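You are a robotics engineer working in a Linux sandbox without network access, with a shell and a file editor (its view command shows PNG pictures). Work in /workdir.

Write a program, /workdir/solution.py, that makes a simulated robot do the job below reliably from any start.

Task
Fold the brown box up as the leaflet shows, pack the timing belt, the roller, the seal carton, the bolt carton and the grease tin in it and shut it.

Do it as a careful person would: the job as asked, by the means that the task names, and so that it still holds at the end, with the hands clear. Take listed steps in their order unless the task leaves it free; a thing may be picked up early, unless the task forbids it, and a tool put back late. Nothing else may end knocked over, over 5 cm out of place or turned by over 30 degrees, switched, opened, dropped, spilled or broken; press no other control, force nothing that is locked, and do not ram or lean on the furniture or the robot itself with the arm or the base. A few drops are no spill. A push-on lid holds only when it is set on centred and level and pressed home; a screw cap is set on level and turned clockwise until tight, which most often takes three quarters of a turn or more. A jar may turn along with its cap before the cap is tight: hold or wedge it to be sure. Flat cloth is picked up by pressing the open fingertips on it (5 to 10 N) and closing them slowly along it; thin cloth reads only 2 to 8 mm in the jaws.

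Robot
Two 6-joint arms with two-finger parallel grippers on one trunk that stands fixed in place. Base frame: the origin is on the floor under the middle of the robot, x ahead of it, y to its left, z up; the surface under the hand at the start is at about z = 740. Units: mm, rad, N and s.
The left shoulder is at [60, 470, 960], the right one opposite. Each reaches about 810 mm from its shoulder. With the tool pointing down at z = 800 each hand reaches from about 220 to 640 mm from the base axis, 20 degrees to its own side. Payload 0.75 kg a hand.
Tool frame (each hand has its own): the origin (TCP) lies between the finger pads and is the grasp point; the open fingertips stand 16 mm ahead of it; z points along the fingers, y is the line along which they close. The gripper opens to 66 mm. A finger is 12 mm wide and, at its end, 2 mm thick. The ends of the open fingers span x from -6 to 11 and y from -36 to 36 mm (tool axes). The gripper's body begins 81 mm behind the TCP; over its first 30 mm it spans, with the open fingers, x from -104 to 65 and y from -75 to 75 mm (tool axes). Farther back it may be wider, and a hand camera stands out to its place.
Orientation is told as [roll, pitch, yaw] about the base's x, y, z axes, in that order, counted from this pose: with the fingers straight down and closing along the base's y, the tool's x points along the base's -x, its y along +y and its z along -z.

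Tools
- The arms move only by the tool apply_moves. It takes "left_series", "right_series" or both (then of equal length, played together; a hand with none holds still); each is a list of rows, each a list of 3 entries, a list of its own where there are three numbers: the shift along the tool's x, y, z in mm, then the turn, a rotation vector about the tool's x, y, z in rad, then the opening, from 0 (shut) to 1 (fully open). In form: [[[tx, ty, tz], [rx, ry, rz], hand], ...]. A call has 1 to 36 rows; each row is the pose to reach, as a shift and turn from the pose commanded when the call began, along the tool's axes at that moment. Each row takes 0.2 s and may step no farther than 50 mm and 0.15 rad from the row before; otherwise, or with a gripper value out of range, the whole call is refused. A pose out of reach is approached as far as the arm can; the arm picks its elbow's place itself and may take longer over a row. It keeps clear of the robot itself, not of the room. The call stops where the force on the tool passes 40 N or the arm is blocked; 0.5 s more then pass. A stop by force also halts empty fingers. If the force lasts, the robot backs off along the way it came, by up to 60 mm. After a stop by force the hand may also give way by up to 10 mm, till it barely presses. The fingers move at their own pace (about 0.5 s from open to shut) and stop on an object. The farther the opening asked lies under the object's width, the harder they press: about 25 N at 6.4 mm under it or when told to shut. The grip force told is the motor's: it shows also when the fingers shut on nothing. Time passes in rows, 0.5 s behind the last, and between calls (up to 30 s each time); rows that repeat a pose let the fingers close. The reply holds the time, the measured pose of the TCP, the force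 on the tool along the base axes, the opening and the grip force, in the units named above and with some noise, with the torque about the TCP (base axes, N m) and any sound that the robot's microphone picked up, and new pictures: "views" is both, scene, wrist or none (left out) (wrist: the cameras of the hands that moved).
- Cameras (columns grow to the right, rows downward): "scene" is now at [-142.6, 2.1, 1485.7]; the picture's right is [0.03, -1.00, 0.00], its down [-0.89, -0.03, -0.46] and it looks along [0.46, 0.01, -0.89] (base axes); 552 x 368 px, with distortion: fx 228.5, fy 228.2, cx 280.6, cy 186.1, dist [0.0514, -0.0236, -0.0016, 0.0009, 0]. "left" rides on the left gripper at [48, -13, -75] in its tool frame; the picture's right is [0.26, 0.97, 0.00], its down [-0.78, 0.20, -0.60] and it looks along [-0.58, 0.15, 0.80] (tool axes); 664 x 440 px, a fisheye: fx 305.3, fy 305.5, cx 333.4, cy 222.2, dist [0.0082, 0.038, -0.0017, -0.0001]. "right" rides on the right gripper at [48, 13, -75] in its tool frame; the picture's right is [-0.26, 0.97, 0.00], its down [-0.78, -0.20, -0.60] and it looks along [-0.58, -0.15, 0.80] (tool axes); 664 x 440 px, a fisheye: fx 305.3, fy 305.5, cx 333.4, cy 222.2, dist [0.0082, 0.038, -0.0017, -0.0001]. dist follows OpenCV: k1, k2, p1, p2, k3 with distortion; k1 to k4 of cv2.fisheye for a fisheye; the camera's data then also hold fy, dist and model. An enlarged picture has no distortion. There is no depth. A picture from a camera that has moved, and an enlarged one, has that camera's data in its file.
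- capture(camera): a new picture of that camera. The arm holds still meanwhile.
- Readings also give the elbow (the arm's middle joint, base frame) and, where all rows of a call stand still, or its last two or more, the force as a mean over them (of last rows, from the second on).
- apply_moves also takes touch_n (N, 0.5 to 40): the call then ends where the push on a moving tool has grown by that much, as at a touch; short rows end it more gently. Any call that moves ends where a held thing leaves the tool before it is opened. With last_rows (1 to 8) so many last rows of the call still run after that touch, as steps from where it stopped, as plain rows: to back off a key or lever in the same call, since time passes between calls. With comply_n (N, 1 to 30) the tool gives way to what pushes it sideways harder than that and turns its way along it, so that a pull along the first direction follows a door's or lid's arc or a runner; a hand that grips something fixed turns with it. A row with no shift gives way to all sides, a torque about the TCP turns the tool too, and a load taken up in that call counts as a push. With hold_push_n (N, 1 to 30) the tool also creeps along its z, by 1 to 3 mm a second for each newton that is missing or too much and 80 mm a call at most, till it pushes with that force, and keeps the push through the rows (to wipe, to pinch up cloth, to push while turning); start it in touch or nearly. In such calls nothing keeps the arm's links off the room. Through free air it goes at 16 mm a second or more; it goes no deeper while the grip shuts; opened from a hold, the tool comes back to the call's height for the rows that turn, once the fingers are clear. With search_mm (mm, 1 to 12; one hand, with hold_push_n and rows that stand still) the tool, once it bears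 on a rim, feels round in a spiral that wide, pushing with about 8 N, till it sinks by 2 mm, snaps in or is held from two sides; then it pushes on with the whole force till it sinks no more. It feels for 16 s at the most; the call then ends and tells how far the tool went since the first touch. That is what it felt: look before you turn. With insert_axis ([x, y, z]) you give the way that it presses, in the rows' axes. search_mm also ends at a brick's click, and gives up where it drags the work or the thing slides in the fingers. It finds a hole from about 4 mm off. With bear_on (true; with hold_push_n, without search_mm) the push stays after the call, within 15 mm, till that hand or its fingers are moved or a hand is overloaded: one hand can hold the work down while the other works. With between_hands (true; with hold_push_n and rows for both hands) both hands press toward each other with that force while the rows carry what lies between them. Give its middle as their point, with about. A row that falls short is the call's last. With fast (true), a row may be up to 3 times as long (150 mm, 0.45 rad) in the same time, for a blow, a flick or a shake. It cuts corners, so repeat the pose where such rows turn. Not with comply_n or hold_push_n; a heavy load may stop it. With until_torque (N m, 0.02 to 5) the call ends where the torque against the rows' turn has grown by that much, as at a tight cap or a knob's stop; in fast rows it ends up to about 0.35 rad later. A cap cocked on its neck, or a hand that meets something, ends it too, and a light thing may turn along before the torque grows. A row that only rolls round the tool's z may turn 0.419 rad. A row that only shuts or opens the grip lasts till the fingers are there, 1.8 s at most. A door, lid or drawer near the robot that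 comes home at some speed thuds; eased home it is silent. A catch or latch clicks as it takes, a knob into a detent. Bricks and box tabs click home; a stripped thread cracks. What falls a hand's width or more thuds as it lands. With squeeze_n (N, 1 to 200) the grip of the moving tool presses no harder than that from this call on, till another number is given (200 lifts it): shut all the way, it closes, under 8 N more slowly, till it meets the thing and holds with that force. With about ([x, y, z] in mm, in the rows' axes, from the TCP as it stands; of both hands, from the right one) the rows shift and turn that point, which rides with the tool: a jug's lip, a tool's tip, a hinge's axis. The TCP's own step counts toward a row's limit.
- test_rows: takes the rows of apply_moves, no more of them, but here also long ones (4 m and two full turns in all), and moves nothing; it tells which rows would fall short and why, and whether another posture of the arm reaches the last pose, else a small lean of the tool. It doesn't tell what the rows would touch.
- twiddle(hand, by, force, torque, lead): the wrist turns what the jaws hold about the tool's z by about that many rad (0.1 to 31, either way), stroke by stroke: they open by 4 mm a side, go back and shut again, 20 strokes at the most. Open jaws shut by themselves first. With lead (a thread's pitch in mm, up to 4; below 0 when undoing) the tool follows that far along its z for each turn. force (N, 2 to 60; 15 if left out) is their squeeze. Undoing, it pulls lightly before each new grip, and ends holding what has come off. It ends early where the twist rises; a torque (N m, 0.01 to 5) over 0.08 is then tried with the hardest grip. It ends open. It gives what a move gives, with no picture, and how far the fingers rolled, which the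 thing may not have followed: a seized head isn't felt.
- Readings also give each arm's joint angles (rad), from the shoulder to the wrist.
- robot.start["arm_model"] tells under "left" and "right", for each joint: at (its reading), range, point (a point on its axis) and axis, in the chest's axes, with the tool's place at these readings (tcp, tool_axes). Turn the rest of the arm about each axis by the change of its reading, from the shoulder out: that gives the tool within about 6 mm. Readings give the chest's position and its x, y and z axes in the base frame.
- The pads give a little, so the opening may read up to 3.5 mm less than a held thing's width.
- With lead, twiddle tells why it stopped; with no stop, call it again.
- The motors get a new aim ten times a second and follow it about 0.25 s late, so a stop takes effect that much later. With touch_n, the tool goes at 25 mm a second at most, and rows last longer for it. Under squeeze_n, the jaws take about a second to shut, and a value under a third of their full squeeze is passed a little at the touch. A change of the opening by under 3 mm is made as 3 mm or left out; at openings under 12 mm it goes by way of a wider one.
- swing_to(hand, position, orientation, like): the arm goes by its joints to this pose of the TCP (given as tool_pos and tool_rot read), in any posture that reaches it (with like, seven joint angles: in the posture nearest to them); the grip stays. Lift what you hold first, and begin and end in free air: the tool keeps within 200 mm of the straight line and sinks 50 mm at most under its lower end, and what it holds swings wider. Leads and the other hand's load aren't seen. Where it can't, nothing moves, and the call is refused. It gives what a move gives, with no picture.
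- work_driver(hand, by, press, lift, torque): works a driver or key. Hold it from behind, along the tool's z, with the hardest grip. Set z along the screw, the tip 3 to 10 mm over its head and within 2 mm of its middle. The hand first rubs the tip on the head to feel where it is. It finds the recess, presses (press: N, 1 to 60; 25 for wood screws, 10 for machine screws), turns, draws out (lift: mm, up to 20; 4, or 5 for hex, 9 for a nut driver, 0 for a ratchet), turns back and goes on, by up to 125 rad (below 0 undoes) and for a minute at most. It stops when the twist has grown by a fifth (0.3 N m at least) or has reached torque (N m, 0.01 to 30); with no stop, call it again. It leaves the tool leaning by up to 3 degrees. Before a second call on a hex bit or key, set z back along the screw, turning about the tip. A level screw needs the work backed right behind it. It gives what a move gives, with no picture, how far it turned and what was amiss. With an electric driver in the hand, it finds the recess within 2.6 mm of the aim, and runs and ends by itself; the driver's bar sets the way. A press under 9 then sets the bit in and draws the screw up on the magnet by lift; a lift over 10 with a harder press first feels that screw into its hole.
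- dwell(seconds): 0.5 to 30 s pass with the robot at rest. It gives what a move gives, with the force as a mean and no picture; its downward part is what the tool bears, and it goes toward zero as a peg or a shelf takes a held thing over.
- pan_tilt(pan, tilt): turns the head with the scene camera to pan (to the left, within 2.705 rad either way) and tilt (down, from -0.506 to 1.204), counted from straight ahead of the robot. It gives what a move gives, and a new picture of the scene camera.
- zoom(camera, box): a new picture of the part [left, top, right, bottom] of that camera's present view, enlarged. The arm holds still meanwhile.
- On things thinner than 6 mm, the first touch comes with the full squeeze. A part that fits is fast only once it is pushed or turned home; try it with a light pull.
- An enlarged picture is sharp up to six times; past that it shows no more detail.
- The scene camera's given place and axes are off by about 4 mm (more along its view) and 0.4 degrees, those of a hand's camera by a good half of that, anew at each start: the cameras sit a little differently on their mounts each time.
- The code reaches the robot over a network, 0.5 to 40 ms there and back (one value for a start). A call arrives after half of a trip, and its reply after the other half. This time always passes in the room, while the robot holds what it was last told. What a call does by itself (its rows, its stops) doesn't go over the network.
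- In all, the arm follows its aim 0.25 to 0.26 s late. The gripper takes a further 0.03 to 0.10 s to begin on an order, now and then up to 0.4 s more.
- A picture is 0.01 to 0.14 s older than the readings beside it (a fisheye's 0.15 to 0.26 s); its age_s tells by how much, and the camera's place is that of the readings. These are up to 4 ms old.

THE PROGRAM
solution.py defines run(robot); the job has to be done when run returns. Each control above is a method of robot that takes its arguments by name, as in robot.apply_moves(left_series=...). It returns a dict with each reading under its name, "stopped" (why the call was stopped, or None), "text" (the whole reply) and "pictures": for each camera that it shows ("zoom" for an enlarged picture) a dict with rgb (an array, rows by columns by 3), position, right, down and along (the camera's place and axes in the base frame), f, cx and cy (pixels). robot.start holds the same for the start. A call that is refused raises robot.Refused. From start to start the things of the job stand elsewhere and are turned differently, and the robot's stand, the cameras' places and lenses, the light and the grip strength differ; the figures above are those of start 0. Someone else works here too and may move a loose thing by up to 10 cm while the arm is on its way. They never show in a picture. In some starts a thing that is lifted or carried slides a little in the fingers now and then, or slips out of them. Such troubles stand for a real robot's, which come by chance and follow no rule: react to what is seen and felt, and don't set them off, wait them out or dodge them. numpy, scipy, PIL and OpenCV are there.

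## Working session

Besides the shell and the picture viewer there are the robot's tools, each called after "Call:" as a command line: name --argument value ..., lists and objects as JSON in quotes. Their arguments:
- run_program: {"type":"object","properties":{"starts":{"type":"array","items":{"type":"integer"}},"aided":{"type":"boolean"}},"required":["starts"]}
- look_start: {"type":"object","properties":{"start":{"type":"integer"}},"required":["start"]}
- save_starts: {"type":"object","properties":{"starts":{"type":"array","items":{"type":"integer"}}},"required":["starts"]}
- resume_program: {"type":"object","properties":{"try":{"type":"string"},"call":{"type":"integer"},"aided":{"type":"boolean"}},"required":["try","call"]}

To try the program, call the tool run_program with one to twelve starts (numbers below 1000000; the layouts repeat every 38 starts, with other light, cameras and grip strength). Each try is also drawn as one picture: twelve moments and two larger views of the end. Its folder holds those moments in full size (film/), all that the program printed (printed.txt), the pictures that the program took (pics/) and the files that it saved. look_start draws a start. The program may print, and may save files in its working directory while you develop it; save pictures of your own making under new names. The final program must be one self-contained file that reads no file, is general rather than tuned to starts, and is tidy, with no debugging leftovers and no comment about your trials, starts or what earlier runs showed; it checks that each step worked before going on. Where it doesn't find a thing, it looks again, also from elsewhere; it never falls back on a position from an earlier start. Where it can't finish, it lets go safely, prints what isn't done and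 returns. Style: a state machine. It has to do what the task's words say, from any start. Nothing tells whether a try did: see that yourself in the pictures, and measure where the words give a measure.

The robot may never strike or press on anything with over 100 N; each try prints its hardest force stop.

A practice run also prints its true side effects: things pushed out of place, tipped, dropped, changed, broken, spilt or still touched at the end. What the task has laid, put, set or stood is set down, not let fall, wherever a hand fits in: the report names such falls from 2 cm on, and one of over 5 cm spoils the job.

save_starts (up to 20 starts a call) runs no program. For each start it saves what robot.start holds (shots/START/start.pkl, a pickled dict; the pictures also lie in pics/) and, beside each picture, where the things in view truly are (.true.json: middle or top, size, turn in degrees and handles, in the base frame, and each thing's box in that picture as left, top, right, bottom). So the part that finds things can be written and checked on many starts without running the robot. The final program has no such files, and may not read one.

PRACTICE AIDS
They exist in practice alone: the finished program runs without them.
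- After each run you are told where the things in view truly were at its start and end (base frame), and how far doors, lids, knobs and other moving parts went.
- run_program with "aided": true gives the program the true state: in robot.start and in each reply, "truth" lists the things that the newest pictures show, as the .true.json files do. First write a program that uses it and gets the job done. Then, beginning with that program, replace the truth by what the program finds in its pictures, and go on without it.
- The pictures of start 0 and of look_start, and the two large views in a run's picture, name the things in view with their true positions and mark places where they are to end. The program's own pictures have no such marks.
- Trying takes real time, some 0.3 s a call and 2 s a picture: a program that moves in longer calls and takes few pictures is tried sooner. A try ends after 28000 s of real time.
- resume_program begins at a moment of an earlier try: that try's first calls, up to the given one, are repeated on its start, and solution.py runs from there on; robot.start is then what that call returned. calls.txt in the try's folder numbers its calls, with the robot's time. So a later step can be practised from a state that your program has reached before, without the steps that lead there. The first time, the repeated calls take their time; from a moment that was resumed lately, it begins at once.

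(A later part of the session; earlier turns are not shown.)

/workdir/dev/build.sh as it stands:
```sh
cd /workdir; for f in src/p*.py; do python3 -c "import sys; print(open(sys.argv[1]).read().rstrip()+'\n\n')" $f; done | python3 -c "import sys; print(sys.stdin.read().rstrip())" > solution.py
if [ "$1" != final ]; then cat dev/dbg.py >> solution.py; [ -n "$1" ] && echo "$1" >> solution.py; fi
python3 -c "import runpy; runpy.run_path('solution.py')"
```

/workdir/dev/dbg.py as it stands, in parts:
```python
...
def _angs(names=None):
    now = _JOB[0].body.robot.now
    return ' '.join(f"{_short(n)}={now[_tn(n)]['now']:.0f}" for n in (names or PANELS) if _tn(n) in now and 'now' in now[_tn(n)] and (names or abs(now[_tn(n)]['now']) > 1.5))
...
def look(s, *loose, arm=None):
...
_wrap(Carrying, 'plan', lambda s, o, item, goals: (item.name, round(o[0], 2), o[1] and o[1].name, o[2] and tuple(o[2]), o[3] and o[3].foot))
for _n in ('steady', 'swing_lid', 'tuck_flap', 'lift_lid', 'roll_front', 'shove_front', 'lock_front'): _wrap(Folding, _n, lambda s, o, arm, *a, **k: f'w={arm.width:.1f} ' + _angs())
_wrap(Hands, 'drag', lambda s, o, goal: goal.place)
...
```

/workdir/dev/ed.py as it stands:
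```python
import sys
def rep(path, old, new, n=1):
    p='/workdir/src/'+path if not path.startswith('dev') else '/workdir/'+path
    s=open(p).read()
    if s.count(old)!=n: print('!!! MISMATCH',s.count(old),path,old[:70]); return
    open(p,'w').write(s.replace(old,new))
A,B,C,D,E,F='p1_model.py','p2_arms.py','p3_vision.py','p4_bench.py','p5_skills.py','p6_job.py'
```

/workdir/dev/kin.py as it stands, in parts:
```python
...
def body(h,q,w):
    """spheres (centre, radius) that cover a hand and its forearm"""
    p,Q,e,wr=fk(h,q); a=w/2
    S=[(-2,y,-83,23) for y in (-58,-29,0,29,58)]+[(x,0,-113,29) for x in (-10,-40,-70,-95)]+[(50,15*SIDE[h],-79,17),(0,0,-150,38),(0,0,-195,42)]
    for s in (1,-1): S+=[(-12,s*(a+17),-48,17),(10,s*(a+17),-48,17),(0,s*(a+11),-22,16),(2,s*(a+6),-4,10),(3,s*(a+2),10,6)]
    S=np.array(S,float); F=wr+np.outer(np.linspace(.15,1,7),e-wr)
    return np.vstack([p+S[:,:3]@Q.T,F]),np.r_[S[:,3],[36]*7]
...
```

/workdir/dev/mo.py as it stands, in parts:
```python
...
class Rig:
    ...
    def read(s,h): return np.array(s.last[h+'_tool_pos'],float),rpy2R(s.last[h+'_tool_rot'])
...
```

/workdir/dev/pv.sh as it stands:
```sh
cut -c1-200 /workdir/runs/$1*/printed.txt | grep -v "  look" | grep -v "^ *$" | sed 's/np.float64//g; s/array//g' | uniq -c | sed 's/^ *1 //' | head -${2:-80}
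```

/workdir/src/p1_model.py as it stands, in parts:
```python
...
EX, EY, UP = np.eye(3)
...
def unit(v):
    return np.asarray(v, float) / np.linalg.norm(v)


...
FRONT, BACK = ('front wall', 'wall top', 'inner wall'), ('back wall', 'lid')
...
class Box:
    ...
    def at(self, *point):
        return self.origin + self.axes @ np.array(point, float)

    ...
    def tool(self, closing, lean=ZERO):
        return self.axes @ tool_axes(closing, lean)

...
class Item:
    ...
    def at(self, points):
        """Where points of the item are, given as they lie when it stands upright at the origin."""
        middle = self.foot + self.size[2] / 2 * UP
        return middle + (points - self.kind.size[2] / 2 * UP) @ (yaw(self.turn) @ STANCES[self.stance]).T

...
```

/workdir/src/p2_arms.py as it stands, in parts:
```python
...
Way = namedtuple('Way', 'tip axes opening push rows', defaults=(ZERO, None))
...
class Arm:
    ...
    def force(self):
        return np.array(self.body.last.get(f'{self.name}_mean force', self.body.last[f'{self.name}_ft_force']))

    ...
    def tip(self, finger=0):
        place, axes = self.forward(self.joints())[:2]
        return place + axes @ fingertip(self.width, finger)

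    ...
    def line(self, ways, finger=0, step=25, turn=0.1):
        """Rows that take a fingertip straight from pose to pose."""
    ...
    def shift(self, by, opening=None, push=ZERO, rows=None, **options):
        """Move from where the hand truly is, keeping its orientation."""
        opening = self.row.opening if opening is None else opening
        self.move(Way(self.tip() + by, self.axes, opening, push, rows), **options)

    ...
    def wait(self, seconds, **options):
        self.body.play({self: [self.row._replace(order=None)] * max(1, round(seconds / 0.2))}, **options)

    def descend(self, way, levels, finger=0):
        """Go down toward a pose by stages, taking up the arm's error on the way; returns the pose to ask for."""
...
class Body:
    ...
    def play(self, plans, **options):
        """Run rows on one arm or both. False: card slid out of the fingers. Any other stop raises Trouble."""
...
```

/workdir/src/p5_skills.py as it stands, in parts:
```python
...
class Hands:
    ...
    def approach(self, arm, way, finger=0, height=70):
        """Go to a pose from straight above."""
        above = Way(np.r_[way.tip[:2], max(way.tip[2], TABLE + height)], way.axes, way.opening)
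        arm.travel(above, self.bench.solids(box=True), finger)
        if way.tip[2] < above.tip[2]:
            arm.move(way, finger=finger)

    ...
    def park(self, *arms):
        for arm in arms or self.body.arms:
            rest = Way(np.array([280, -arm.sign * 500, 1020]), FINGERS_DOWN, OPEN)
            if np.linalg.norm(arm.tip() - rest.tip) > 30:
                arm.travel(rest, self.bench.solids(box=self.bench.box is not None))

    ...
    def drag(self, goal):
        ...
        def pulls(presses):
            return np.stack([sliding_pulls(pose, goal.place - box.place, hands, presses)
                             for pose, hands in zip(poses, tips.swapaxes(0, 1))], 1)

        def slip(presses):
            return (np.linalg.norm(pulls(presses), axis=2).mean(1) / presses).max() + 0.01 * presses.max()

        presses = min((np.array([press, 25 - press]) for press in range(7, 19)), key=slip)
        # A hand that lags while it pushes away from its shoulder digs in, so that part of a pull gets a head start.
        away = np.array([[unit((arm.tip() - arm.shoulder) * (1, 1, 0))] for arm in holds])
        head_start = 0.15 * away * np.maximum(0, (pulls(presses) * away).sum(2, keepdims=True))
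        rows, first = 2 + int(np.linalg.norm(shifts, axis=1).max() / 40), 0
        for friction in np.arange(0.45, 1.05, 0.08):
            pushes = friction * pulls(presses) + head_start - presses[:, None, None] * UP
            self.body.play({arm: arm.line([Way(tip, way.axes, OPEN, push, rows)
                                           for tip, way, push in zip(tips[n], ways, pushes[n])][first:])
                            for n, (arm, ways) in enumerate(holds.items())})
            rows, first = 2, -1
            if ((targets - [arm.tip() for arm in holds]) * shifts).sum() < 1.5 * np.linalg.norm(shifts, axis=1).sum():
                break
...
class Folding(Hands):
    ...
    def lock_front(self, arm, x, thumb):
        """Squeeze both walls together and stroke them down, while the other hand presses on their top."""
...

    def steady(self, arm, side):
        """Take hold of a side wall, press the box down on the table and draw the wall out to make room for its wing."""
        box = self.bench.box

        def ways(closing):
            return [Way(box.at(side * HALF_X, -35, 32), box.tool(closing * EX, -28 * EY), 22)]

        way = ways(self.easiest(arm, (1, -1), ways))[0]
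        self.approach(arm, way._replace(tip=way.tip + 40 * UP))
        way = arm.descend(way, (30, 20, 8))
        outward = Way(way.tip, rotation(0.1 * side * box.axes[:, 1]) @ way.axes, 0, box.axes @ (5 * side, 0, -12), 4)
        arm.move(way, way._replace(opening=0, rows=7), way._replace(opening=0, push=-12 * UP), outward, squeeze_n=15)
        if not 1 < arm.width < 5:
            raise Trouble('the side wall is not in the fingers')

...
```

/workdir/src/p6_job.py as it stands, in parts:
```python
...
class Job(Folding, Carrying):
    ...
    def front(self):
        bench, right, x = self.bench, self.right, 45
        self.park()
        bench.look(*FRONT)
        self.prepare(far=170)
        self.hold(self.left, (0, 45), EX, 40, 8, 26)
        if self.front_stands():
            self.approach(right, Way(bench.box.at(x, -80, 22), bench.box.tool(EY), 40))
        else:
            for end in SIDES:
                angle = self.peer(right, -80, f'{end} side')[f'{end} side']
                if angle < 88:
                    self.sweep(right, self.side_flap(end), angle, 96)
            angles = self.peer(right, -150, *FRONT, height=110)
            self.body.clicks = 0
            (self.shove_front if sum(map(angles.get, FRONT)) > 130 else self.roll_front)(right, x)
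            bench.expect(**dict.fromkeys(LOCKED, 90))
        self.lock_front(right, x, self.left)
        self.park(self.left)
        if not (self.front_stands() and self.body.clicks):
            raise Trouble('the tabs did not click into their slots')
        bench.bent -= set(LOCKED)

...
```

```bash
cd /workdir && grep "^== \(raise the far wing\|lock\)" runs/145_start{77,57,59,78}/printed.txt; for d in runs/14[15]_*; do echo $d $(grep "lock_" $d/moves.txt | grep "\-29\.\]" | tail -1 | sed 's/.*l\* at/l/; s/fs=.*//; s/push \[[^]]*\]//g'); done | cut -c6-220
cat > dev/x43.py <<'E'
def EXP(job):
    b = job.bench; job.park(); b.look(); box = b.box
    L, R = job.left, job.right
    for y in (-86, -84):
        tl = Way(box.at(-55, y, 50), box.tool(EX, 43 * EY - 8 * EX), 0)
        tr = Way(box.at(55, y, 50), box.tool(-EX, -30 * EY), 0)
        job.approach(L, tl._replace(tip=tl.tip + 30 * UP)); job.approach(R, tr._replace(tip=tr.tip + 30 * UP))
        tl = L.descend(tl, (27, 17, 10)); tr = R.descend(tr, (27, 17, 10))
        for f in (4, 12, 18, 24, 28, 28, 12, 0):
            job.body.play({L: L.line([tl._replace(push=-f * UP, rows=5)]), R: R.line([tr._replace(push=-f * UP, rows=5)])})
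            print(y, f, L.force, R.force, (L.tip() - tl.tip), (R.tip() - tr.tip), [job.body.robot.now.get('brown box ' + n, {}).get('now') for n in FRONT])
        L.shift(40 * UP); R.shift(40 * UP); R.wait(5)
        job.park(); b.look(); print(_angs())
E
sh dev/build.sh "RUN='145';exec(open('/workdir/dev/x43.py').read())"
```

```text
runs/145_start77/printed.txt:== lock the front wall @call 409 t=770
runs/145_start77/printed.txt:== raise the far wing @call 487 t=891
runs/145_start57/printed.txt:== lock the front wall @call 462 t=902
runs/145_start57/printed.txt:== raise the far wing @call 552 t=1054
runs/145_start59/printed.txt:== lock the front wall @call 435 t=828
runs/145_start59/printed.txt:== raise the far wing @call 515 t=951
runs/145_start78/printed.txt:== lock the front wall @call 413 t=802
runs/145_start78/printed.txt:== lock the front wall @call 504 t=955
runs/145_start78/printed.txt:== raise the far wing @call 536 t=1015
141_start10 l [ 333. -146. 45.] err [ 2.3 -1.9 3.7] F [ 2. 4. 28.] w 0.0/0 g 16 | runs at [ 443. -150. 7.] err [ 0.1 -1.5 -0.4] F [ 1. -1. 16.] w 8.9/0 g 13 # fw=90 wt=95 iw=86
141_start40 l [ 339. -145. 46.] err [ 2.2 -2.2 2.1] F [ 2. 4. 28.] w 0.0/0 g 26 | runs at [ 450. -148. 7.] err [ 3.1 -3.5 3.1] F [-1. -1. 18.] w 8.9/0 g 17 # fw=90 wt=95 iw=86
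141_start42 l [ 339. -144. 46.] err [ 1.7 -2.5 3.4] F [ 2. 5. 28.] w 0.0/0 g 23 | runs at [ 449. -147. 7.] err [ 1.9 -1.7 3.8] F [-1. -1. 21.] w 8.7/0 g 18 # fw=90 wt=95 iw=86
141_start43 l [ 290. -149. 45.] err [ 4.8 -0.1 2.2] F [ 4. 1. 25.] w 0.0/0 g 23 | runs at [ 403. -150. 7.] err [ 2.6 -0.9 4. ] F [-0. -1. 19.] w 9.0/0 g 15 # fw=90 wt=95 iw=86
141_start44 l [ 334. -145. 45.] err [ 3.2 -2.3 5.5] F [ 4. 4. 26.] w 0.0/0 g 26 | runs at [ 445. -150. 7.] err [ 1.6 -1.6 8.3] F [-5. -5. 26.] w 8.6/0 g 22 # fw=90 wt=95 iw=86
141_start45 l [ 329. -147. 46.] err [ -3.2 7.3 -23.1] F [ 7. -4. 16.] w 0.0/0 g 26 | runs at [ 439. -152. 7.] err [ 0.4 -1.2 2.4] F [-1. -2. 20.] w 8.8/0 g 16 # fw=90 wt=94 iw=87
141_start49 l [ 337. -147. 45.] err [ 2.8 -2. 3.3] F [ 2. 4. 28.] w 0.0/0 g 24 | runs at [ 448. -151. 7.] err [ 3. -1.8 5.1] F [-2. -3. 22.] w 8.8/0 g 19 # fw=90 wt=95 iw=86
141_start50 l [ 334. -146. 48.] err [ 4.2 -2.4 3.2] F [ 3. 5. 25.] w 0.0/0 g 26 | runs at [ 446. -148. 7.] err [ 3.7 -2.4 5.3] F [-4. -4. 22.] w 9.1/0 g 16 # fw=90 wt=95 iw=86
141_start51 l [ 336. -146. 47.] err [ 2.2 -0.4 -2.3] F [ 4. 2. 29.] w 0.0/0 g 25 | runs at [ 446. -150. 7.] err [ 1.9 -2.3 1.2] F [-0. -1. 17.] w 9.0/0 g 14 # fw=90 wt=95 iw=86
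141_start52 l [ 336. -145. 46.] err [ 2.4 -1.2 1.6] F [ 0. 6. 29.] w 0.0/0 g 25 | runs at [ 446. -151. 7.] err [ 2.2 -2.3 4. ] F [-3. -2. 22.] w 8.8/0 g 15 # fw=90 wt=95 iw=86
141_start54 l [ 336. -146. 48.] err [ 2.2 -2.2 0.7] F [ 2. 4. 24.] w 0.0/0 g 25 | runs at [ 446. -151. 7.] err [ 1.8 -2.7 6.6] F [-6. -5. 24.] w 8.5/0 g 19 # fw=90 wt=83 iw=97
141_start88 l [ 338. -143. 48.] err [ 2.8 -1.7 2. ] F [-1. 7. 27.] w 0.0/0 g 26 | runs at [ 447. -146. 7.] err [ 2.9 -3.1 3.9] F [-2. -3. 21.] w 8.9/0 g 16 # fw=90 wt=95 iw=86
145_start48 l [ 331. -148. 45.] err [ 4.6 -2. 3.1] F [ 4. 4. 28.] w 0.0/0 g 21 | runs at [ 443. -152. 7.] err [ 1.9 -2.1 4. ] F [-2. -3. 19.] w 9.0/0 g 15 # fw=90 wt=95 iw=86
145_start57 l [ 328. -148. 46.] err [ 4.4 -1.6 6.4] F [ 3. 3. 28.] w 0.0/0 g 26 | runs at [ 439. -152. 7.] err [ 1.5 -2.4 7.9] F [-7. -6. 28.] w 8.5/0 g 23 # fw=90 wt=82 iw=98
145_start58 l [ 335. -148. 47.] err [ 3.1 -2.5 2.7] F [ 0. 7. 28.] w 0.0/0 g 24 | runs at [ 445. -152. 7.] err [ 3.7 -3.1 9. ] F [-4. -4. 29.] w 8.8/0 g 19 # fw=90 wt=95 iw=86
145_start59 l [ 338. -145. 47.] err [ -2.1 8. -22.2] F [ 6. -3. 16.] w 0.0/0 g 26 | runs at [ 448. -148. 7.] err [ 3. -3.1 8.7] F [-9. -7. 26.] w 8.4/0 g 23 # fw=90 wt=85 iw=95
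145_start62 l [ 326. -148. 48.] err [ 2. -0.9 1.1] F [ 2. 6. 31.] w 0.0/0 g 24 | runs at [ 437. -151. 7.] err [ 1.5 -3.6 8.2] F [-8. -8. 29.] w 8.5/0 g 23 # fw=90 wt=94 iw=86
145_start76 l [ 335. -148. 46.] err [ 3.8 -1. 2.7] F [ 3. 4. 24.] w 0.0/0 g 19 | runs at [ 446. -150. 7.] err [ 1.7 -2.2 1.1] F [-0. -0. 17.] w 9.1/0 g 15 # fw=90 wt=95 iw=86
145_start77 l [ 337. -141. 47.] err [ 2.9 -1. 3.2] F [ 2. 5. 28.] w 0.0/0 g 23 | runs at [ 448. -145. 7.] err [ 1.4 -2.2 7.5] F [-7. -6. 26.] w 8.5/0 g 22 # fw=90 wt=83 iw=98
145_start78 l [ 338. -150. 46.] err [ 2.1 -1.6 1.1] F [ 2. 3. 25.] w 0.0/0 g 26 | runs at [ 448. -153. 7.] err [ 2.3 -2. 2. ] F [-0. -2. 18.] w 8.7/0 g 17 # fw=90 wt=95 iw=86
145_start79 l [ 335. -146. 48.] err [ 3.1 -2.6 1.3] F [ 1. 5. 28.] w 0.0/0 g 18 | runs at [ 446. -149. 7.] err [ 3.7 -3.2 2.4] F [ 0. -2. 19.] w 9.0/0 g 15 # fw=90 wt=95 iw=86
145_start80 l [ 333. -145. 45.] err [ 3.3 -1.6 2.5] F [ 2. 4. 28.] w 0.0/0 g 22 | runs at [ 445. -150. 7.] err [ 3. -2.6 8.6] F [-6. -6. 27.] w 8.8/0 g 18 # fw=90 wt=95 iw=86
145_start81 l [ 293. -146. 46.] err [ 3.1 -2. 3.5] F [ 2. 5. 28.] w 0.0/0 g 22 | runs at [ 404. -149. 7.] err [ 2.5 -0.7 5.4] F [-1. -3. 22.] w 9.0/0 g 16 # fw=90 wt=95 iw=86
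145_start82 l [ 340. -142. 46.] err [ 3.2 -5. 4.3] F [ 3. 3. 28.] w 0.0/0 g 26 | runs at [ 450. -144. 7.] err [ 3.1 -4.2 1.7] F [ 1. -1. 16.] w 9.0/0 g 14 # fw=90 wt=95 iw=86
```

Call:
resume_program --try "145_start77" --call 487 --aided true

```text
start 77: the program ran to its end; ended at 996 s after 48 calls; force stops 0; side effects: none; picture: runs/146_start77/film.png
truly, at the start (base frame, mm): brown box middle [422.0, -105.0, 741.0], turned -4.0 degrees; timing belt middle [437.0, -501.0, 753.0], turned -66.0 degrees; brown box inside top [422.0, -104.0, 743.0], turned -4.0 degrees; roller middle [279.0, -335.0, 753.0], turned -10.0 degrees; seal carton middle [477.0, 392.0, 751.0], turned 101.0 degrees; bolt carton middle [693.0, 340.0, 752.0], turned -98.0 degrees; grease tin middle [298.0, 277.0, 752.0], turned 91.0 degrees; brown box front wall middle [413.0, -221.0, 741.0], turned to -0.0 degrees (shut 90.0, open 0.0); brown box wall top middle [411.0, -248.0, 741.0], turned to -0.0 degrees (shut 90.0, open 0.0); brown box left front ear middle [288.0, -213.0, 741.0], turned to -0.0 degrees (shut 90.0, open 0.0); brown box inner wall middle [409.0, -275.0, 741.0], turned to 0.0 degrees (shut 90.0, open 0.0); brown box left side middle [297.0, -96.0, 741.0], turned to 0.0 degrees (shut 90.0, open 0.0); brown box right front ear middle [538.0, -232.0, 741.0], turned to -0.0 degrees (shut 90.0, open 0.0); brown box right side middle [547.0, -115.0, 741.0], turned to 0.0 degrees (shut 90.0, open 0.0); brown box left lid wing middle [324.0, 132.0, 741.0], turned to 0.0 degrees (shut 90.0, open 0.0); brown box back wall middle [431.0, 10.0, 741.0], turned to -0.0 degrees (shut 90.0, open 0.0)
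truly, at the end (base frame, mm): brown box middle [410.0, -52.0, 742.0], turned 1.0 degrees; timing belt middle [437.0, -501.0, 753.0], turned -66.0 degrees; brown box inside top [410.0, -51.0, 743.0], turned 1.0 degrees; roller middle [279.0, -335.0, 753.0], turned -10.0 degrees; seal carton middle [477.0, 392.0, 751.0], turned 101.0 degrees; bolt carton middle [693.0, 340.0, 752.0], turned -98.0 degrees; grease tin middle [357.0, 393.0, 752.0], turned 91.0 degrees; vice jaw middle [233.0, -780.0, 950.0], slid to -0.0 (shut 0.0, open 80.0); vice screw bar middle [158.0, -780.0, 926.0], turned to -0.0 degrees (shut 0.0, open 200.0); brown box lid flap middle [402.0, 280.0, 742.0], turned to 0.1 degrees (shut 90.0, open 0.0); scrap tray middle [475.0, 710.0, 753.0], turned -90.0 degrees; brown box left lid wing middle [289.0, 174.0, 742.0], turned to 0.4 degrees (shut 90.0, open 0.0)
truly, parts that move: brown box front wall turns from 90 (shut) to 0 (open) degrees: -0 at the start, -0.2 to 90.6 on the way, 89.4 at the end; brown box wall top turns from 90 (shut) to 0 (open) degrees: -0 at the start, -0.1 to 94.8 on the way, 93.2 at the end; brown box left front ear turns from 90 (shut) to 0 (open) degrees: -0 at the start, -68.2 to 147.2 on the way, 89.6 at the end; brown box inner wall turns from 90 (shut) to 0 (open) degrees: 0 at the start, 0 to 129.3 on the way, 86 at the end; brown box left side turns from 90 (shut) to 0 (open) degrees: 0 at the start, 0 to 158.1 on the way, 90.2 at the end; brown box right front ear turns from 90 (shut) to 0 (open) degrees: -0 at the start, -77.6 to 146.5 on the way, 89.6 at the end; brown box right side turns from 90 (shut) to 0 (open) degrees: 0 at the start, 0 to 160.7 on the way, 90.3 at the end; brown box left lid wing turns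 from 90 (shut) to 0 (open) degrees: 0 at the start, 0 to 0.5 on the way, 0.4 at the end
```

```bash
cd /workdir && grep -v "^ *$" runs/146_start77/printed.txt | cut -c1-200
```

```text
restored /workdir/runs/145_start77/st_891.1_405.pkl 891.1
  anchor[488] right err [ 1.  -0.3  1.2] -> [ 1.5 -0.2  1.3] other [-0.2 -1.2  2.7] -> [-0.3 -0.9  2.5] F [2. 0. 1.] -> [1. 0. 1.] w 66.0 dt 0.7 _anchor:2289 travel:545 park:1205
  look0[490] s q=0.99 at [410.7 -55.   -0.5] err [ 0.9 -3.  -0.7] wt=90/82 iw=90/98
  anchor[491] left err [-0.9 -0.8  2.5] -> [-0.9  0.1  2.7] other [0.4 0.1 2.8] -> [0.2 0.1 2.7] F [2. 0. 1.] -> [2. 0. 1.] w 66.0 dt 0.8 _anchor:2289 travel:545 approach:1191
-86 4 [-3.9  8.2  9. ] [-4.  -4.3 13.9] [ 1.8 -0.6  3.9] [ 2.2 -0.9  4.7] [89.5, 81.6, 97.5]
-86 12 [-5.3 10.6 16.9] [-3.8 -5.8 23.4] [ 2.1 -1.2  3.6] [ 2.5 -1.3  4.4] [89.5, 81.6, 97.5]
-86 18 [-2.2  3.7 20.5] [-4.2 -4.2 27.8] [ 2.4 -1.8  3.6] [ 2.7 -1.8  4.4] [89.5, 81.6, 97.4]
-86 24 [-1.5  3.7 22.3] [-0.8 -3.1 30.4] [ 2.2 -1.5  3.2] [ 2.7 -1.4  4.2] [89.5, 87.8, 92.8]
-86 28 [-0.7  2.4 29.4] [-1.3 -2.6 30.3] [ 2.1 -1.1  1.9] [ 2.8 -1.   4.1] [89.6, 94.8, 85.7]
-86 28 [-1.4  3.1 28.2] [-2.5 -2.4 31.8] [ 2.1 -1.1  1.9] [ 2.8 -1.1  4.1] [89.6, 94.8, 85.7]
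-86 12 [-3.1  6.3 16.1] [-4.5 -3.3 19.4] [ 2.2 -1.2  1.9] [ 2.7 -1.3  4.2] [89.5, 94.8, 85.7]
-86 0 [-3.8  6.   5.8] [-2.1 -3.2 11.3] [ 2.4 -1.   2.1] [ 3.1 -0.6  4.6] [89.4, 93.7, 85.7]
  look1[513] s q=0.99 at [410.5 -55.7   1.1] err [-0.5 -3.5  0.1]
-84 4 [-1.6  6.1  4.7] [-2.2 -1.9 12.6] [ 0.8  0.3 -1. ] [1.3 1.6 5.3] [90.5, 93.4, 85.7]
-84 12 [-1.  3. 11.] [-1.9 -1.6 19.7] [ 0.8 -0.  -2. ] [1.7 1.4 5.1] [90.3, 93.7, 85.7]
-84 18 [-0.2 -1.3  1.5] [-3.2 -2.4 24. ] [ -4.7   9.2 -29. ] [1.6 1.3 5.1] [90.2, 94.0, 85.7]
-84 24 [ 0.6 -0.6  3.6] [-0.6 -0.9 29.7] [ -7.3  13.4 -39.6] [1.7 1.4 5. ] [90.3, 94.0, 85.7]
-84 28 [ 0.9 -1.4  6.8] [-0.6 -1.6 35.2] [ -7.3  13.4 -39.8] [1.8 1.5 5. ] [90.4, 94.0, 85.7]
-84 28 [ 1.2 -1.2  8. ] [-0.5 -1.8 35.7] [ -7.2  13.4 -39.9] [1.8 1.5 5. ] [90.5, 94.0, 85.7]
-84 12 [-0.9  1.7 -1.8] [-2.6 -2.1 22.5] [ -6.4  12.3 -37.6] [1.8 1.7 5.3] [90.5, 94.0, 85.7]
-84 0 [ 1.5 -1.1 -2.5] [-2.4 -3.   9.9] [ -2.2   4.4 -19.4] [1.5 1.8 5.4] [90.5, 94.0, 85.7]
  look2[535] s q=0.99 at [410.2 -55.8   1.1] err [-0.2 -3.4 -0.3]
final 
```

```bash
cd /workdir && cat > /tmp/dr.py <<'E'
import glob,re,numpy as np
num=lambda s:np.array([float(x) for x in re.findall(r'-?\d+\.?\d*',s)])
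rows=[]
for d in sorted(glob.glob('runs/14[15]_*')):
    stops={int(m) for m in re.findall(r'NOTE\[(\d+)\] stopped.*drag',open(d+'/printed.txt').read())}
    L=[l for l in open(d+'/moves.txt') if re.match(r'\d+ drag:\d+ bring',l)]
    cur=None
    for l in L:
        n=int(l.split()[0]); parts=l.split('#')[0].split('|')[1:]
        if len(parts)<2: continue
        g=[[num(x) for x in re.findall(r'\[[^\]]*\]',p)] for p in parts]
        if g[0][0][2]>30: continue
        if all(abs(x[2][:2]).sum()==0 for x in g): cur=dict(d=d[5:],n=n,F0=[x[3][2] for x in g],start=[x[0][:2] for x in g],steps=[]); rows.append(cur); continue
        cur['steps'].append((n in stops,[x[2] for x in g],[np.linalg.norm(x[3]) for x in g],[x[0][:2] for x in g]))
for r in rows:
    s=r['steps']; stop=any(x[0] for x in s); mx=np.max([x[2] for x in s],0)
    if stop or mx.max()>31 or len(s)>3: print(r['d'],r['n'],'STOP' if stop else '    ',len(s),'F0',r['F0'],'push',*s[0][1],'max',mx.round(),'move',*(np.array(s[0][3])-r['start']))
print(len(rows), np.bincount([len(r['steps']) for r in rows]), np.bincount([int(max(-r['steps'][0][1][0][2],-r['steps'][0][1][1][2])) for r in rows]))
E
python3 /tmp/dr.py | sed 's/np.float64//g'
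```

```text
141_start10 665      4 F0 [(16.0), (19.0)] push [ -4.   4. -13.] [ -3.   4. -12.] max [12. 17.] move [-36.  42.] [-36.  42.]
141_start40 274      4 F0 [(16.0), (17.0)] push [ -7.   0. -16.] [-4.  0. -9.] max [17.  9.] move [-44.   3.] [-41.   3.]
141_start40 378      4 F0 [(21.0), (20.0)] push [-2. -0. -7.] [ -8.  -0. -18.] max [ 8. 18.] move [-4.  0.] [-8.  0.]
141_start42 494      5 F0 [(14.0), (20.0)] push [ -6.  -0. -14.] [ -5.  -0. -11.] max [15. 12.] move [-9.  0.] [-9.  0.]
141_start42 713      4 F0 [(17.0), (18.0)] push [ -4.   4. -13.] [ -3.   4. -12.] max [12. 17.] move [-37.  43.] [-39.  43.]
141_start43 836      5 F0 [(18.0), (17.0)] push [ -4.   4. -13.] [ -3.   4. -12.] max [12. 20.] move [-41.  41.] [-38.  41.]
141_start44 92      4 F0 [(19.0), (18.0)] push [-1. -2. -7.] [ -8.  -4. -18.] max [13. 20.] move [ -7. -10.] [-28. -11.]
141_start44 466 STOP 1 F0 [(16.0), (20.0)] push [ -2.  -6. -13.] [ -2.  -5. -12.] max [4. 4.] move [ -9. -19.] [ -9. -19.]
141_start44 481      4 F0 [(16.0), (17.0)] push [ -4.  -5. -13.] [ -3.  -4. -12.] max [22. 12.] move [ -9. -12.] [ -8. -12.]
141_start45 476      4 F0 [(16.0), (19.0)] push [ -1.  -5. -11.] [ -4.  -5. -14.] max [18. 15.] move [ -6. -20.] [-15. -20.]
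141_start45 766      4 F0 [(12.0), (19.0)] push [ -4.   4. -13.] [ -3.   4. -12.] max [12. 17.] move [-41.  42.] [-37.  41.]
141_start49 300      4 F0 [(18.0), (15.0)] push [-3.  0. -7.] [ -8.   1. -18.] max [ 8. 18.] move [-5.  1.] [-7.  1.]
141_start50 291      5 F0 [(16.0), (19.0)] push [ -4.  -1. -10.] [ -6.  -2. -15.] max [12. 16.] move [-6. -2.] [-8. -2.]
141_start50 695      4 F0 [(18.0), (17.0)] push [ -4.   5. -13.] [ -3.   5. -12.] max [13. 19.] move [-32.  43.] [-34.  43.]
141_start51 82      5 F0 [(16.0), (20.0)] push [ 0. -2. -7.] [ -8.  -4. -18.] max [16. 18.] move [-14. -25.] [-68. -30.]
141_start51 238      4 F0 [(16.0), (18.0)] push [ -7.   3. -16.] [-3.  2. -9.] max [16. 11.] move [-8.  4.] [-7.  4.]
141_start51 404      5 F0 [(15.0), (19.0)] push [-3. -1. -7.] [ -8.  -2. -18.] max [ 9. 19.] move [-5. -2.] [-9. -2.]
141_start88 238      4 F0 [(17.0), (19.0)] push [ -7.   0. -16.] [-4.  0. -9.] max [15. 10.] move [-41.   1.] [-40.   1.]
145_start48 583      4 F0 [(15.0), (18.0)] push [-2.  1. -7.] [ -9.   2. -18.] max [ 7. 20.] move [-2.  1.] [-7.  1.]
145_start48 697      5 F0 [(18.0), (20.0)] push [ -4.   5. -13.] [ -3.   5. -12.] max [12. 19.] move [-34.  42.] [-32.  42.]
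145_start57 100 STOP 1 F0 [(18.0), (19.0)] push [ 11.  -2. -18.] [-0.  1. -7.] max [7. 6.] move [159.  11.] [43.  3.]
145_start57 292      4 F0 [(15.0), (18.0)] push [-3.  0. -7.] [ -8.   1. -18.] max [ 8. 19.] move [-6.  1.] [-10.   1.]
145_start58 130 STOP 1 F0 [(18.0), (21.0)] push [ 1.  2. -7.] [  9.   7. -18.] max [6. 6.] move [27. 59.] [94. 50.]
145_start58 144 STOP 1 F0 [(20.0), (22.0)] push [ 1.  2. -7.] [  9.   7. -18.] max [5. 7.] move [22. 55.] [87. 47.]
145_start58 158 STOP 1 F0 [(19.0), (22.0)] push [-2.  2. -7.] [  9.   7. -18.] max [5. 6.] move [-9. 14.] [16. 13.]
145_start58 735      4 F0 [(17.0), (20.0)] push [ -4.   4. -13.] [ -3.   4. -12.] max [13. 18.] move [-35.  41.] [-34.  41.]
145_start59 695      4 F0 [(20.0), (18.0)] push [ -4.   5. -13.] [ -3.   5. -12.] max [14. 17.] move [-33.  44.] [-34.  44.]
145_start77 82      4 F0 [(18.0), (20.0)] push [ -6.   6. -18.] [-1.  2. -7.] max [17. 13.] move [-56.  50.] [-35.  49.]
145_start77 630      4 F0 [(15.0), (17.0)] push [-2. -1. -7.] [ -7.  -4. -18.] max [14. 20.] move [-4. -3.] [-8. -3.]
145_start77 681      4 F0 [(16.0), (18.0)] push [ -4.   5. -13.] [ -3.   5. -12.] max [12. 17.] move [-33.  42.] [-33.  42.]
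145_start78 110      4 F0 [(16.0), (18.0)] push [ 2.  2. -7.] [ -7.   6. -18.] max [ 6. 22.] move [ 7. 22.] [-23.  20.]
145_start78 242      4 F0 [(16.0), (17.0)] push [ -7.   0. -16.] [-4.  0. -9.] max [16. 10.] move [-38.   2.] [-37.   2.]
145_start78 285      4 F0 [(19.0), (18.0)] push [-3. -0. -8.] [ -8.  -1. -17.] max [ 9. 16.] move [-5. -1.] [-7. -1.]
145_start78 683      5 F0 [(17.0), (22.0)] push [ -7.  -0. -16.] [-4. -0. -9.] max [17.  9.] move [-26.   0.] [-25.   0.]
145_start80 94 STOP 1 F0 [(13.0), (19.0)] push [-2.  2. -7.] [ 10.   6. -18.] max [4. 6.] move [-2. 33.] [52. 28.]
145_start80 365      4 F0 [(16.0), (18.0)] push [-4. -0. -9.] [ -7.  -0. -16.] max [ 9. 17.] move [-5.  0.] [-8.  0.]
145_start82 252      4 F0 [(20.0), (18.0)] push [ -8.   0. -17.] [-3.  0. -8.] max [16.  9.] move [-39.   1.] [-36.   1.]
145_start82 507      6 F0 [(17.0), (18.0)] push [ -6.  -0. -14.] [ -5.  -0. -11.] max [15. 13.] move [-8.  0.] [-9.  0.]
145_start82 696      4 F0 [(16.0), (16.0)] push [ -4.   5. -13.] [ -3.   4. -12.] max [11. 18.] move [-33.  42.] [-35.  42.]
227 [ 0 99 43 52 25  7  1] [  0   0   0   0   0   0   0   0   0   0   0   0   0  67   8  20  19  11
 102]
```

```bash
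cd /workdir && cat > /tmp/e.py <<'E'
exec(open('/workdir/dev/ed.py').read())
rep(E, """        # A hand that lags while it pushes away from its shoulder digs in, so that part of a pull gets a head start.
        away = np.array([[unit((arm.tip() - arm.shoulder) * (1, 1, 0))] for arm in holds])
        head_start = 0.15 * away * np.maximum(0, (pulls(presses) * away).sum(2, keepdims=True))
""", """        # A hand that lags while it pushes away from its shoulder digs in, so it presses less and gets a head start.
        away = np.array([[unit((arm.tip() - arm.shoulder) * (1, 1, 0))] for arm in holds])
        thrust = np.maximum(0, (pulls(presses) * away).sum(2, keepdims=True))
        presses, head_start = presses - 0.2 * thrust.mean((1, 2)), 0.15 * away * thrust
""")
rep(E, """    def steady(self, arm, side):""", """    def seat_front(self):
        \"\"\"Press the locked double wall right home with the shut fingertips of both hands.\"\"\"
        box, tops = self.bench.box, {}
        for arm, lean in (self.right, -30 * EY), (self.left, 43 * EY - 8 * EX):
            top = Way(box.at(55 * arm.sign, -87, 50), box.tool(-arm.sign * EX, lean), 0)
            self.approach(arm, top._replace(tip=top.tip + 30 * UP))
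            tops[arm] = arm.descend(top, (27, 17, 10))
        pushes = dict.fromkeys(tops, 4.0)
        for _ in range(5):
            self.body.play({arm: arm.line([top._replace(push=-pushes[arm] * UP, rows=5)]) for arm, top in tops.items()})
            pushes = {arm: min(30, push + np.clip(31 - arm.force[2], 0, 8)) for arm, push in pushes.items()}
        self.body.play({arm: arm.line([top._replace(rows=4), top._replace(tip=top.tip + 40 * UP)])
                        for arm, top in tops.items()})

    def steady(self, arm, side):""")
rep(F, """        self.lock_front(right, x, self.left)
        self.park(self.left)
""", """        self.lock_front(right, x, self.left)
        if self.body.clicks:
            self.seat_front()
        self.park(self.left)
""")
E
python3 /tmp/e.py && sed -i "s/'shove_front', 'lock_front'): _wrap(Folding, _n, lambda s, o, arm, \*a, \*\*k: f'w={arm.width:.1f} ' + _angs())/'shove_front', 'lock_front', 'seat_front'): _wrap(Folding, _n, lambda s, o, arm=None, *a, **k: f'w={(arm or s.right).width:.1f} ' + _angs())/" dev/dbg.py && sh dev/build.sh "RUN='145';STOP_AT='raise the far wing';MAX_FAIL=3"; grep "^== raise the far side" runs/145_start{57,58,80}/printed.txt
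```

```text
runs/145_start57/printed.txt:== raise the far side @call 60 t=113
runs/145_start57/printed.txt:== raise the far side @call 108 t=204
runs/145_start58/printed.txt:== raise the far side @call 60 t=115
runs/145_start58/printed.txt:== raise the far side @call 72 t=131
runs/145_start58/printed.txt:== raise the far side @call 138 t=245
runs/145_start58/printed.txt:== raise the far side @call 152 t=278
runs/145_start58/printed.txt:== raise the far side @call 166 t=308
runs/145_start80/printed.txt:== raise the far side @call 59 t=106
runs/145_start80/printed.txt:== raise the far side @call 88 t=145
runs/145_start80/printed.txt:== raise the far side @call 102 t=176
```

Call:
resume_program --try "145_start57" --call 462 --aided true

```text
start 57: the program ran to its end; ended at 1076 s after 105 calls; force stops 1, the hardest at 40 N; side effects: none; picture: runs/147_start57/film.png
truly, at the start (base frame, mm): brown box middle [328.0, -68.0, 741.0], turned 25.0 degrees; timing belt middle [495.0, -430.0, 753.0], turned -20.0 degrees; brown box inside top [327.0, -67.0, 743.0], turned 25.0 degrees; roller middle [358.0, -466.0, 753.0], turned -18.0 degrees; seal carton middle [400.0, 382.0, 751.0], turned 116.0 degrees; bolt carton middle [616.0, 185.0, 752.0], turned -31.0 degrees; grease tin middle [496.0, 230.0, 752.0], turned 154.0 degrees; brown box right lid wing middle [336.0, 189.0, 741.0], turned to 0.0 degrees (shut 90.0, open 0.0); brown box right back ear middle [393.0, 89.0, 741.0], turned to 0.0 degrees (shut 90.0, open 0.0); brown box lid middle [232.0, 137.0, 741.0], turned to -0.0 degrees (shut 90.0, open 0.0); brown box back wall middle [279.0, 37.0, 741.0], turned to -0.0 degrees (shut 90.0, open 0.0); brown box front wall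 middle [377.0, -173.0, 741.0], turned to -0.0 degrees (shut 90.0, open 0.0); brown box left front ear middle [264.0, -228.0, 741.0], turned to -0.0 degrees (shut 90.0, open 0.0); brown box wall top middle [388.0, -198.0, 741.0], turned to -0.0 degrees (shut 90.0, open 0.0); brown box left side middle [214.0, -121.0, 741.0], turned to 0.0 degrees (shut 90.0, open 0.0); brown box inner wall middle [400.0, -222.0, 741.0], turned to -0.0 degrees (shut 90.0, open 0.0)
truly, at the end (base frame, mm): brown box middle [400.0, -64.0, 742.0], turned 0.0 degrees; timing belt middle [496.0, -464.0, 753.0], turned -179.0 degrees; brown box inside top [400.0, -62.0, 743.0], turned 0.0 degrees; roller middle [358.0, -466.0, 753.0], turned -18.0 degrees; seal carton middle [400.0, 382.0, 751.0], turned 116.0 degrees; bolt carton middle [616.0, 185.0, 752.0], turned -31.0 degrees; grease tin middle [504.0, 385.0, 752.0], turned 155.0 degrees; brown box wall top middle [400.0, -153.0, 789.0], turned to 93.3 degrees (shut 90.0, open 0.0); brown box front wall middle [400.0, -156.0, 766.0], turned to 89.4 degrees (shut 90.0, open 0.0); brown box inner wall middle [400.0, -149.0, 766.0], turned to 85.9 degrees (shut 90.0, open 0.0); brown box left front ear middle [328.0, -152.0, 765.0], turned to 89.6 degrees (shut 90.0, open 0.0); brown box right front ear middle [472.0, -153.0, 765.0], turned to 89.6 degrees (shut 90.0, open 0.0); brown box left side middle [299.0, -64.0, 766.0], turned to 90.4 degrees (shut 90.0, open 0.0); brown box right side middle [501.0, -64.0, 766.0], turned to 90.5 degrees (shut 90.0, open 0.0); brown box left back ear middle [326.0, 24.0, 765.0], turned to 89.8 degrees (shut 90.0, open 0.0); brown box right back ear middle [474.0, 25.0, 765.0], turned to 88.2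 degrees (shut 90.0, open 0.0)
truly, parts that move: brown box right lid wing turns from 90 (shut) to 0 (open) degrees: 0 at the start, 0 to 0.5 on the way, 0.3 at the end; brown box right back ear turns from 90 (shut) to 0 (open) degrees: 0 at the start, -76 to 158.1 on the way, 88.2 at the end; brown box lid turns from 90 (shut) to 0 (open) degrees: -0 at the start, -0.4 to -0 on the way, -0.2 at the end; brown box back wall turns from 90 (shut) to 0 (open) degrees: -0 at the start, -0.1 to 0.3 on the way, -0.1 at the end; brown box front wall turns from 90 (shut) to 0 (open) degrees: -0 at the start, -0.2 to 90.7 on the way, 89.4 at the end; brown box left front ear turns from 90 (shut) to 0 (open) degrees: -0 at the start, -67.6 to 149.8 on the way, 89.6 at the end; brown box wall top turns from 90 (shut) to 0 (open) degrees: -0 at the start, -0 to 94.8 on the way, 93.3 at the end; brown box left side turns from 90 (shut) to 0 (open) degrees: 0 at the start, 0 to 157.3 on the way, 90.4 at the end
```

Call:
resume_program --try "145_start77" --call 409 --aided true

```text
start 77: the program ran to its end; ended at 914 s after 95 calls; force stops 0; side effects: none; picture: runs/148_start77/film.png
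truly, at the start (base frame, mm): brown box middle [422.0, -105.0, 741.0], turned -4.0 degrees; timing belt middle [437.0, -501.0, 753.0], turned -66.0 degrees; brown box inside top [422.0, -104.0, 743.0], turned -4.0 degrees; roller middle [279.0, -335.0, 753.0], turned -10.0 degrees; seal carton middle [477.0, 392.0, 751.0], turned 101.0 degrees; bolt carton middle [693.0, 340.0, 752.0], turned -98.0 degrees; grease tin middle [298.0, 277.0, 752.0], turned 91.0 degrees; brown box front wall middle [413.0, -221.0, 741.0], turned to -0.0 degrees (shut 90.0, open 0.0); brown box wall top middle [411.0, -248.0, 741.0], turned to -0.0 degrees (shut 90.0, open 0.0); brown box left front ear middle [288.0, -213.0, 741.0], turned to -0.0 degrees (shut 90.0, open 0.0); brown box inner wall middle [409.0, -275.0, 741.0], turned to 0.0 degrees (shut 90.0, open 0.0); brown box left side middle [297.0, -96.0, 741.0], turned to 0.0 degrees (shut 90.0, open 0.0); brown box right front ear middle [538.0, -232.0, 741.0], turned to -0.0 degrees (shut 90.0, open 0.0); brown box right side middle [547.0, -115.0, 741.0], turned to 0.0 degrees (shut 90.0, open 0.0); brown box left lid wing middle [324.0, 132.0, 741.0], turned to 0.0 degrees (shut 90.0, open 0.0); brown box back wall middle [431.0, 10.0, 741.0], turned to -0.0 degrees (shut 90.0, open 0.0)
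truly, at the end (base frame, mm): brown box middle [412.0, -51.0, 742.0], turned 0.0 degrees; timing belt middle [437.0, -501.0, 753.0], turned -66.0 degrees; brown box inside top [412.0, -49.0, 743.0], turned 0.0 degrees; roller middle [279.0, -335.0, 753.0], turned -10.0 degrees; seal carton middle [477.0, 392.0, 751.0], turned 101.0 degrees; bolt carton middle [693.0, 340.0, 752.0], turned -98.0 degrees; grease tin middle [357.0, 393.0, 752.0], turned 91.0 degrees; brown box wall top middle [412.0, -139.0, 789.0], turned to 93.4 degrees (shut 90.0, open 0.0); brown box front wall middle [412.0, -143.0, 766.0], turned to 89.4 degrees (shut 90.0, open 0.0); brown box inner wall middle [412.0, -135.0, 766.0], turned to 85.7 degrees (shut 90.0, open 0.0); brown box left front ear middle [340.0, -140.0, 766.0], turned to 89.6 degrees (shut 90.0, open 0.0); brown box left side middle [310.0, -51.0, 766.0], turned to 90.0 degrees (shut 90.0, open 0.0); brown box right side middle [513.0, -50.0, 766.0], turned to 90.1 degrees (shut 90.0, open 0.0); brown box left back ear middle [337.0, 38.0, 766.0], turned to 87.9 degrees (shut 90.0, open 0.0); brown box right back ear middle [486.0, 39.0, 766.0], turned to 88.0 degrees (shut 90.0, open 0.0); brown box back wall middle [411.0, 65.0, 742.0], turned to -0.1 degrees (shut 90.0, open 0.0)
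truly, parts that move: brown box front wall turns from 90 (shut) to 0 (open) degrees: -0 at the start, -0.2 to 90.7 on the way, 89.4 at the end; brown box wall top turns from 90 (shut) to 0 (open) degrees: -0 at the start, -0.1 to 95 on the way, 93.4 at the end; brown box left front ear turns from 90 (shut) to 0 (open) degrees: -0 at the start, -68.2 to 147.2 on the way, 89.6 at the end; brown box inner wall turns from 90 (shut) to 0 (open) degrees: 0 at the start, 0 to 124.4 on the way, 85.7 at the end; brown box left side turns from 90 (shut) to 0 (open) degrees: 0 at the start, 0 to 158.1 on the way, 90 at the end; brown box right front ear turns from 90 (shut) to 0 (open) degrees: -0 at the start, -77.6 to 146.5 on the way, 89.6 at the end; brown box right side turns from 90 (shut) to 0 (open) degrees: 0 at the start, 0 to 160.7 on the way, 90.1 at the end; brown box left lid wing turns from 90 (shut) to 0 (open) degrees: 0 at the start, 0 to 0.5 on the way, 0.4 at the end
```

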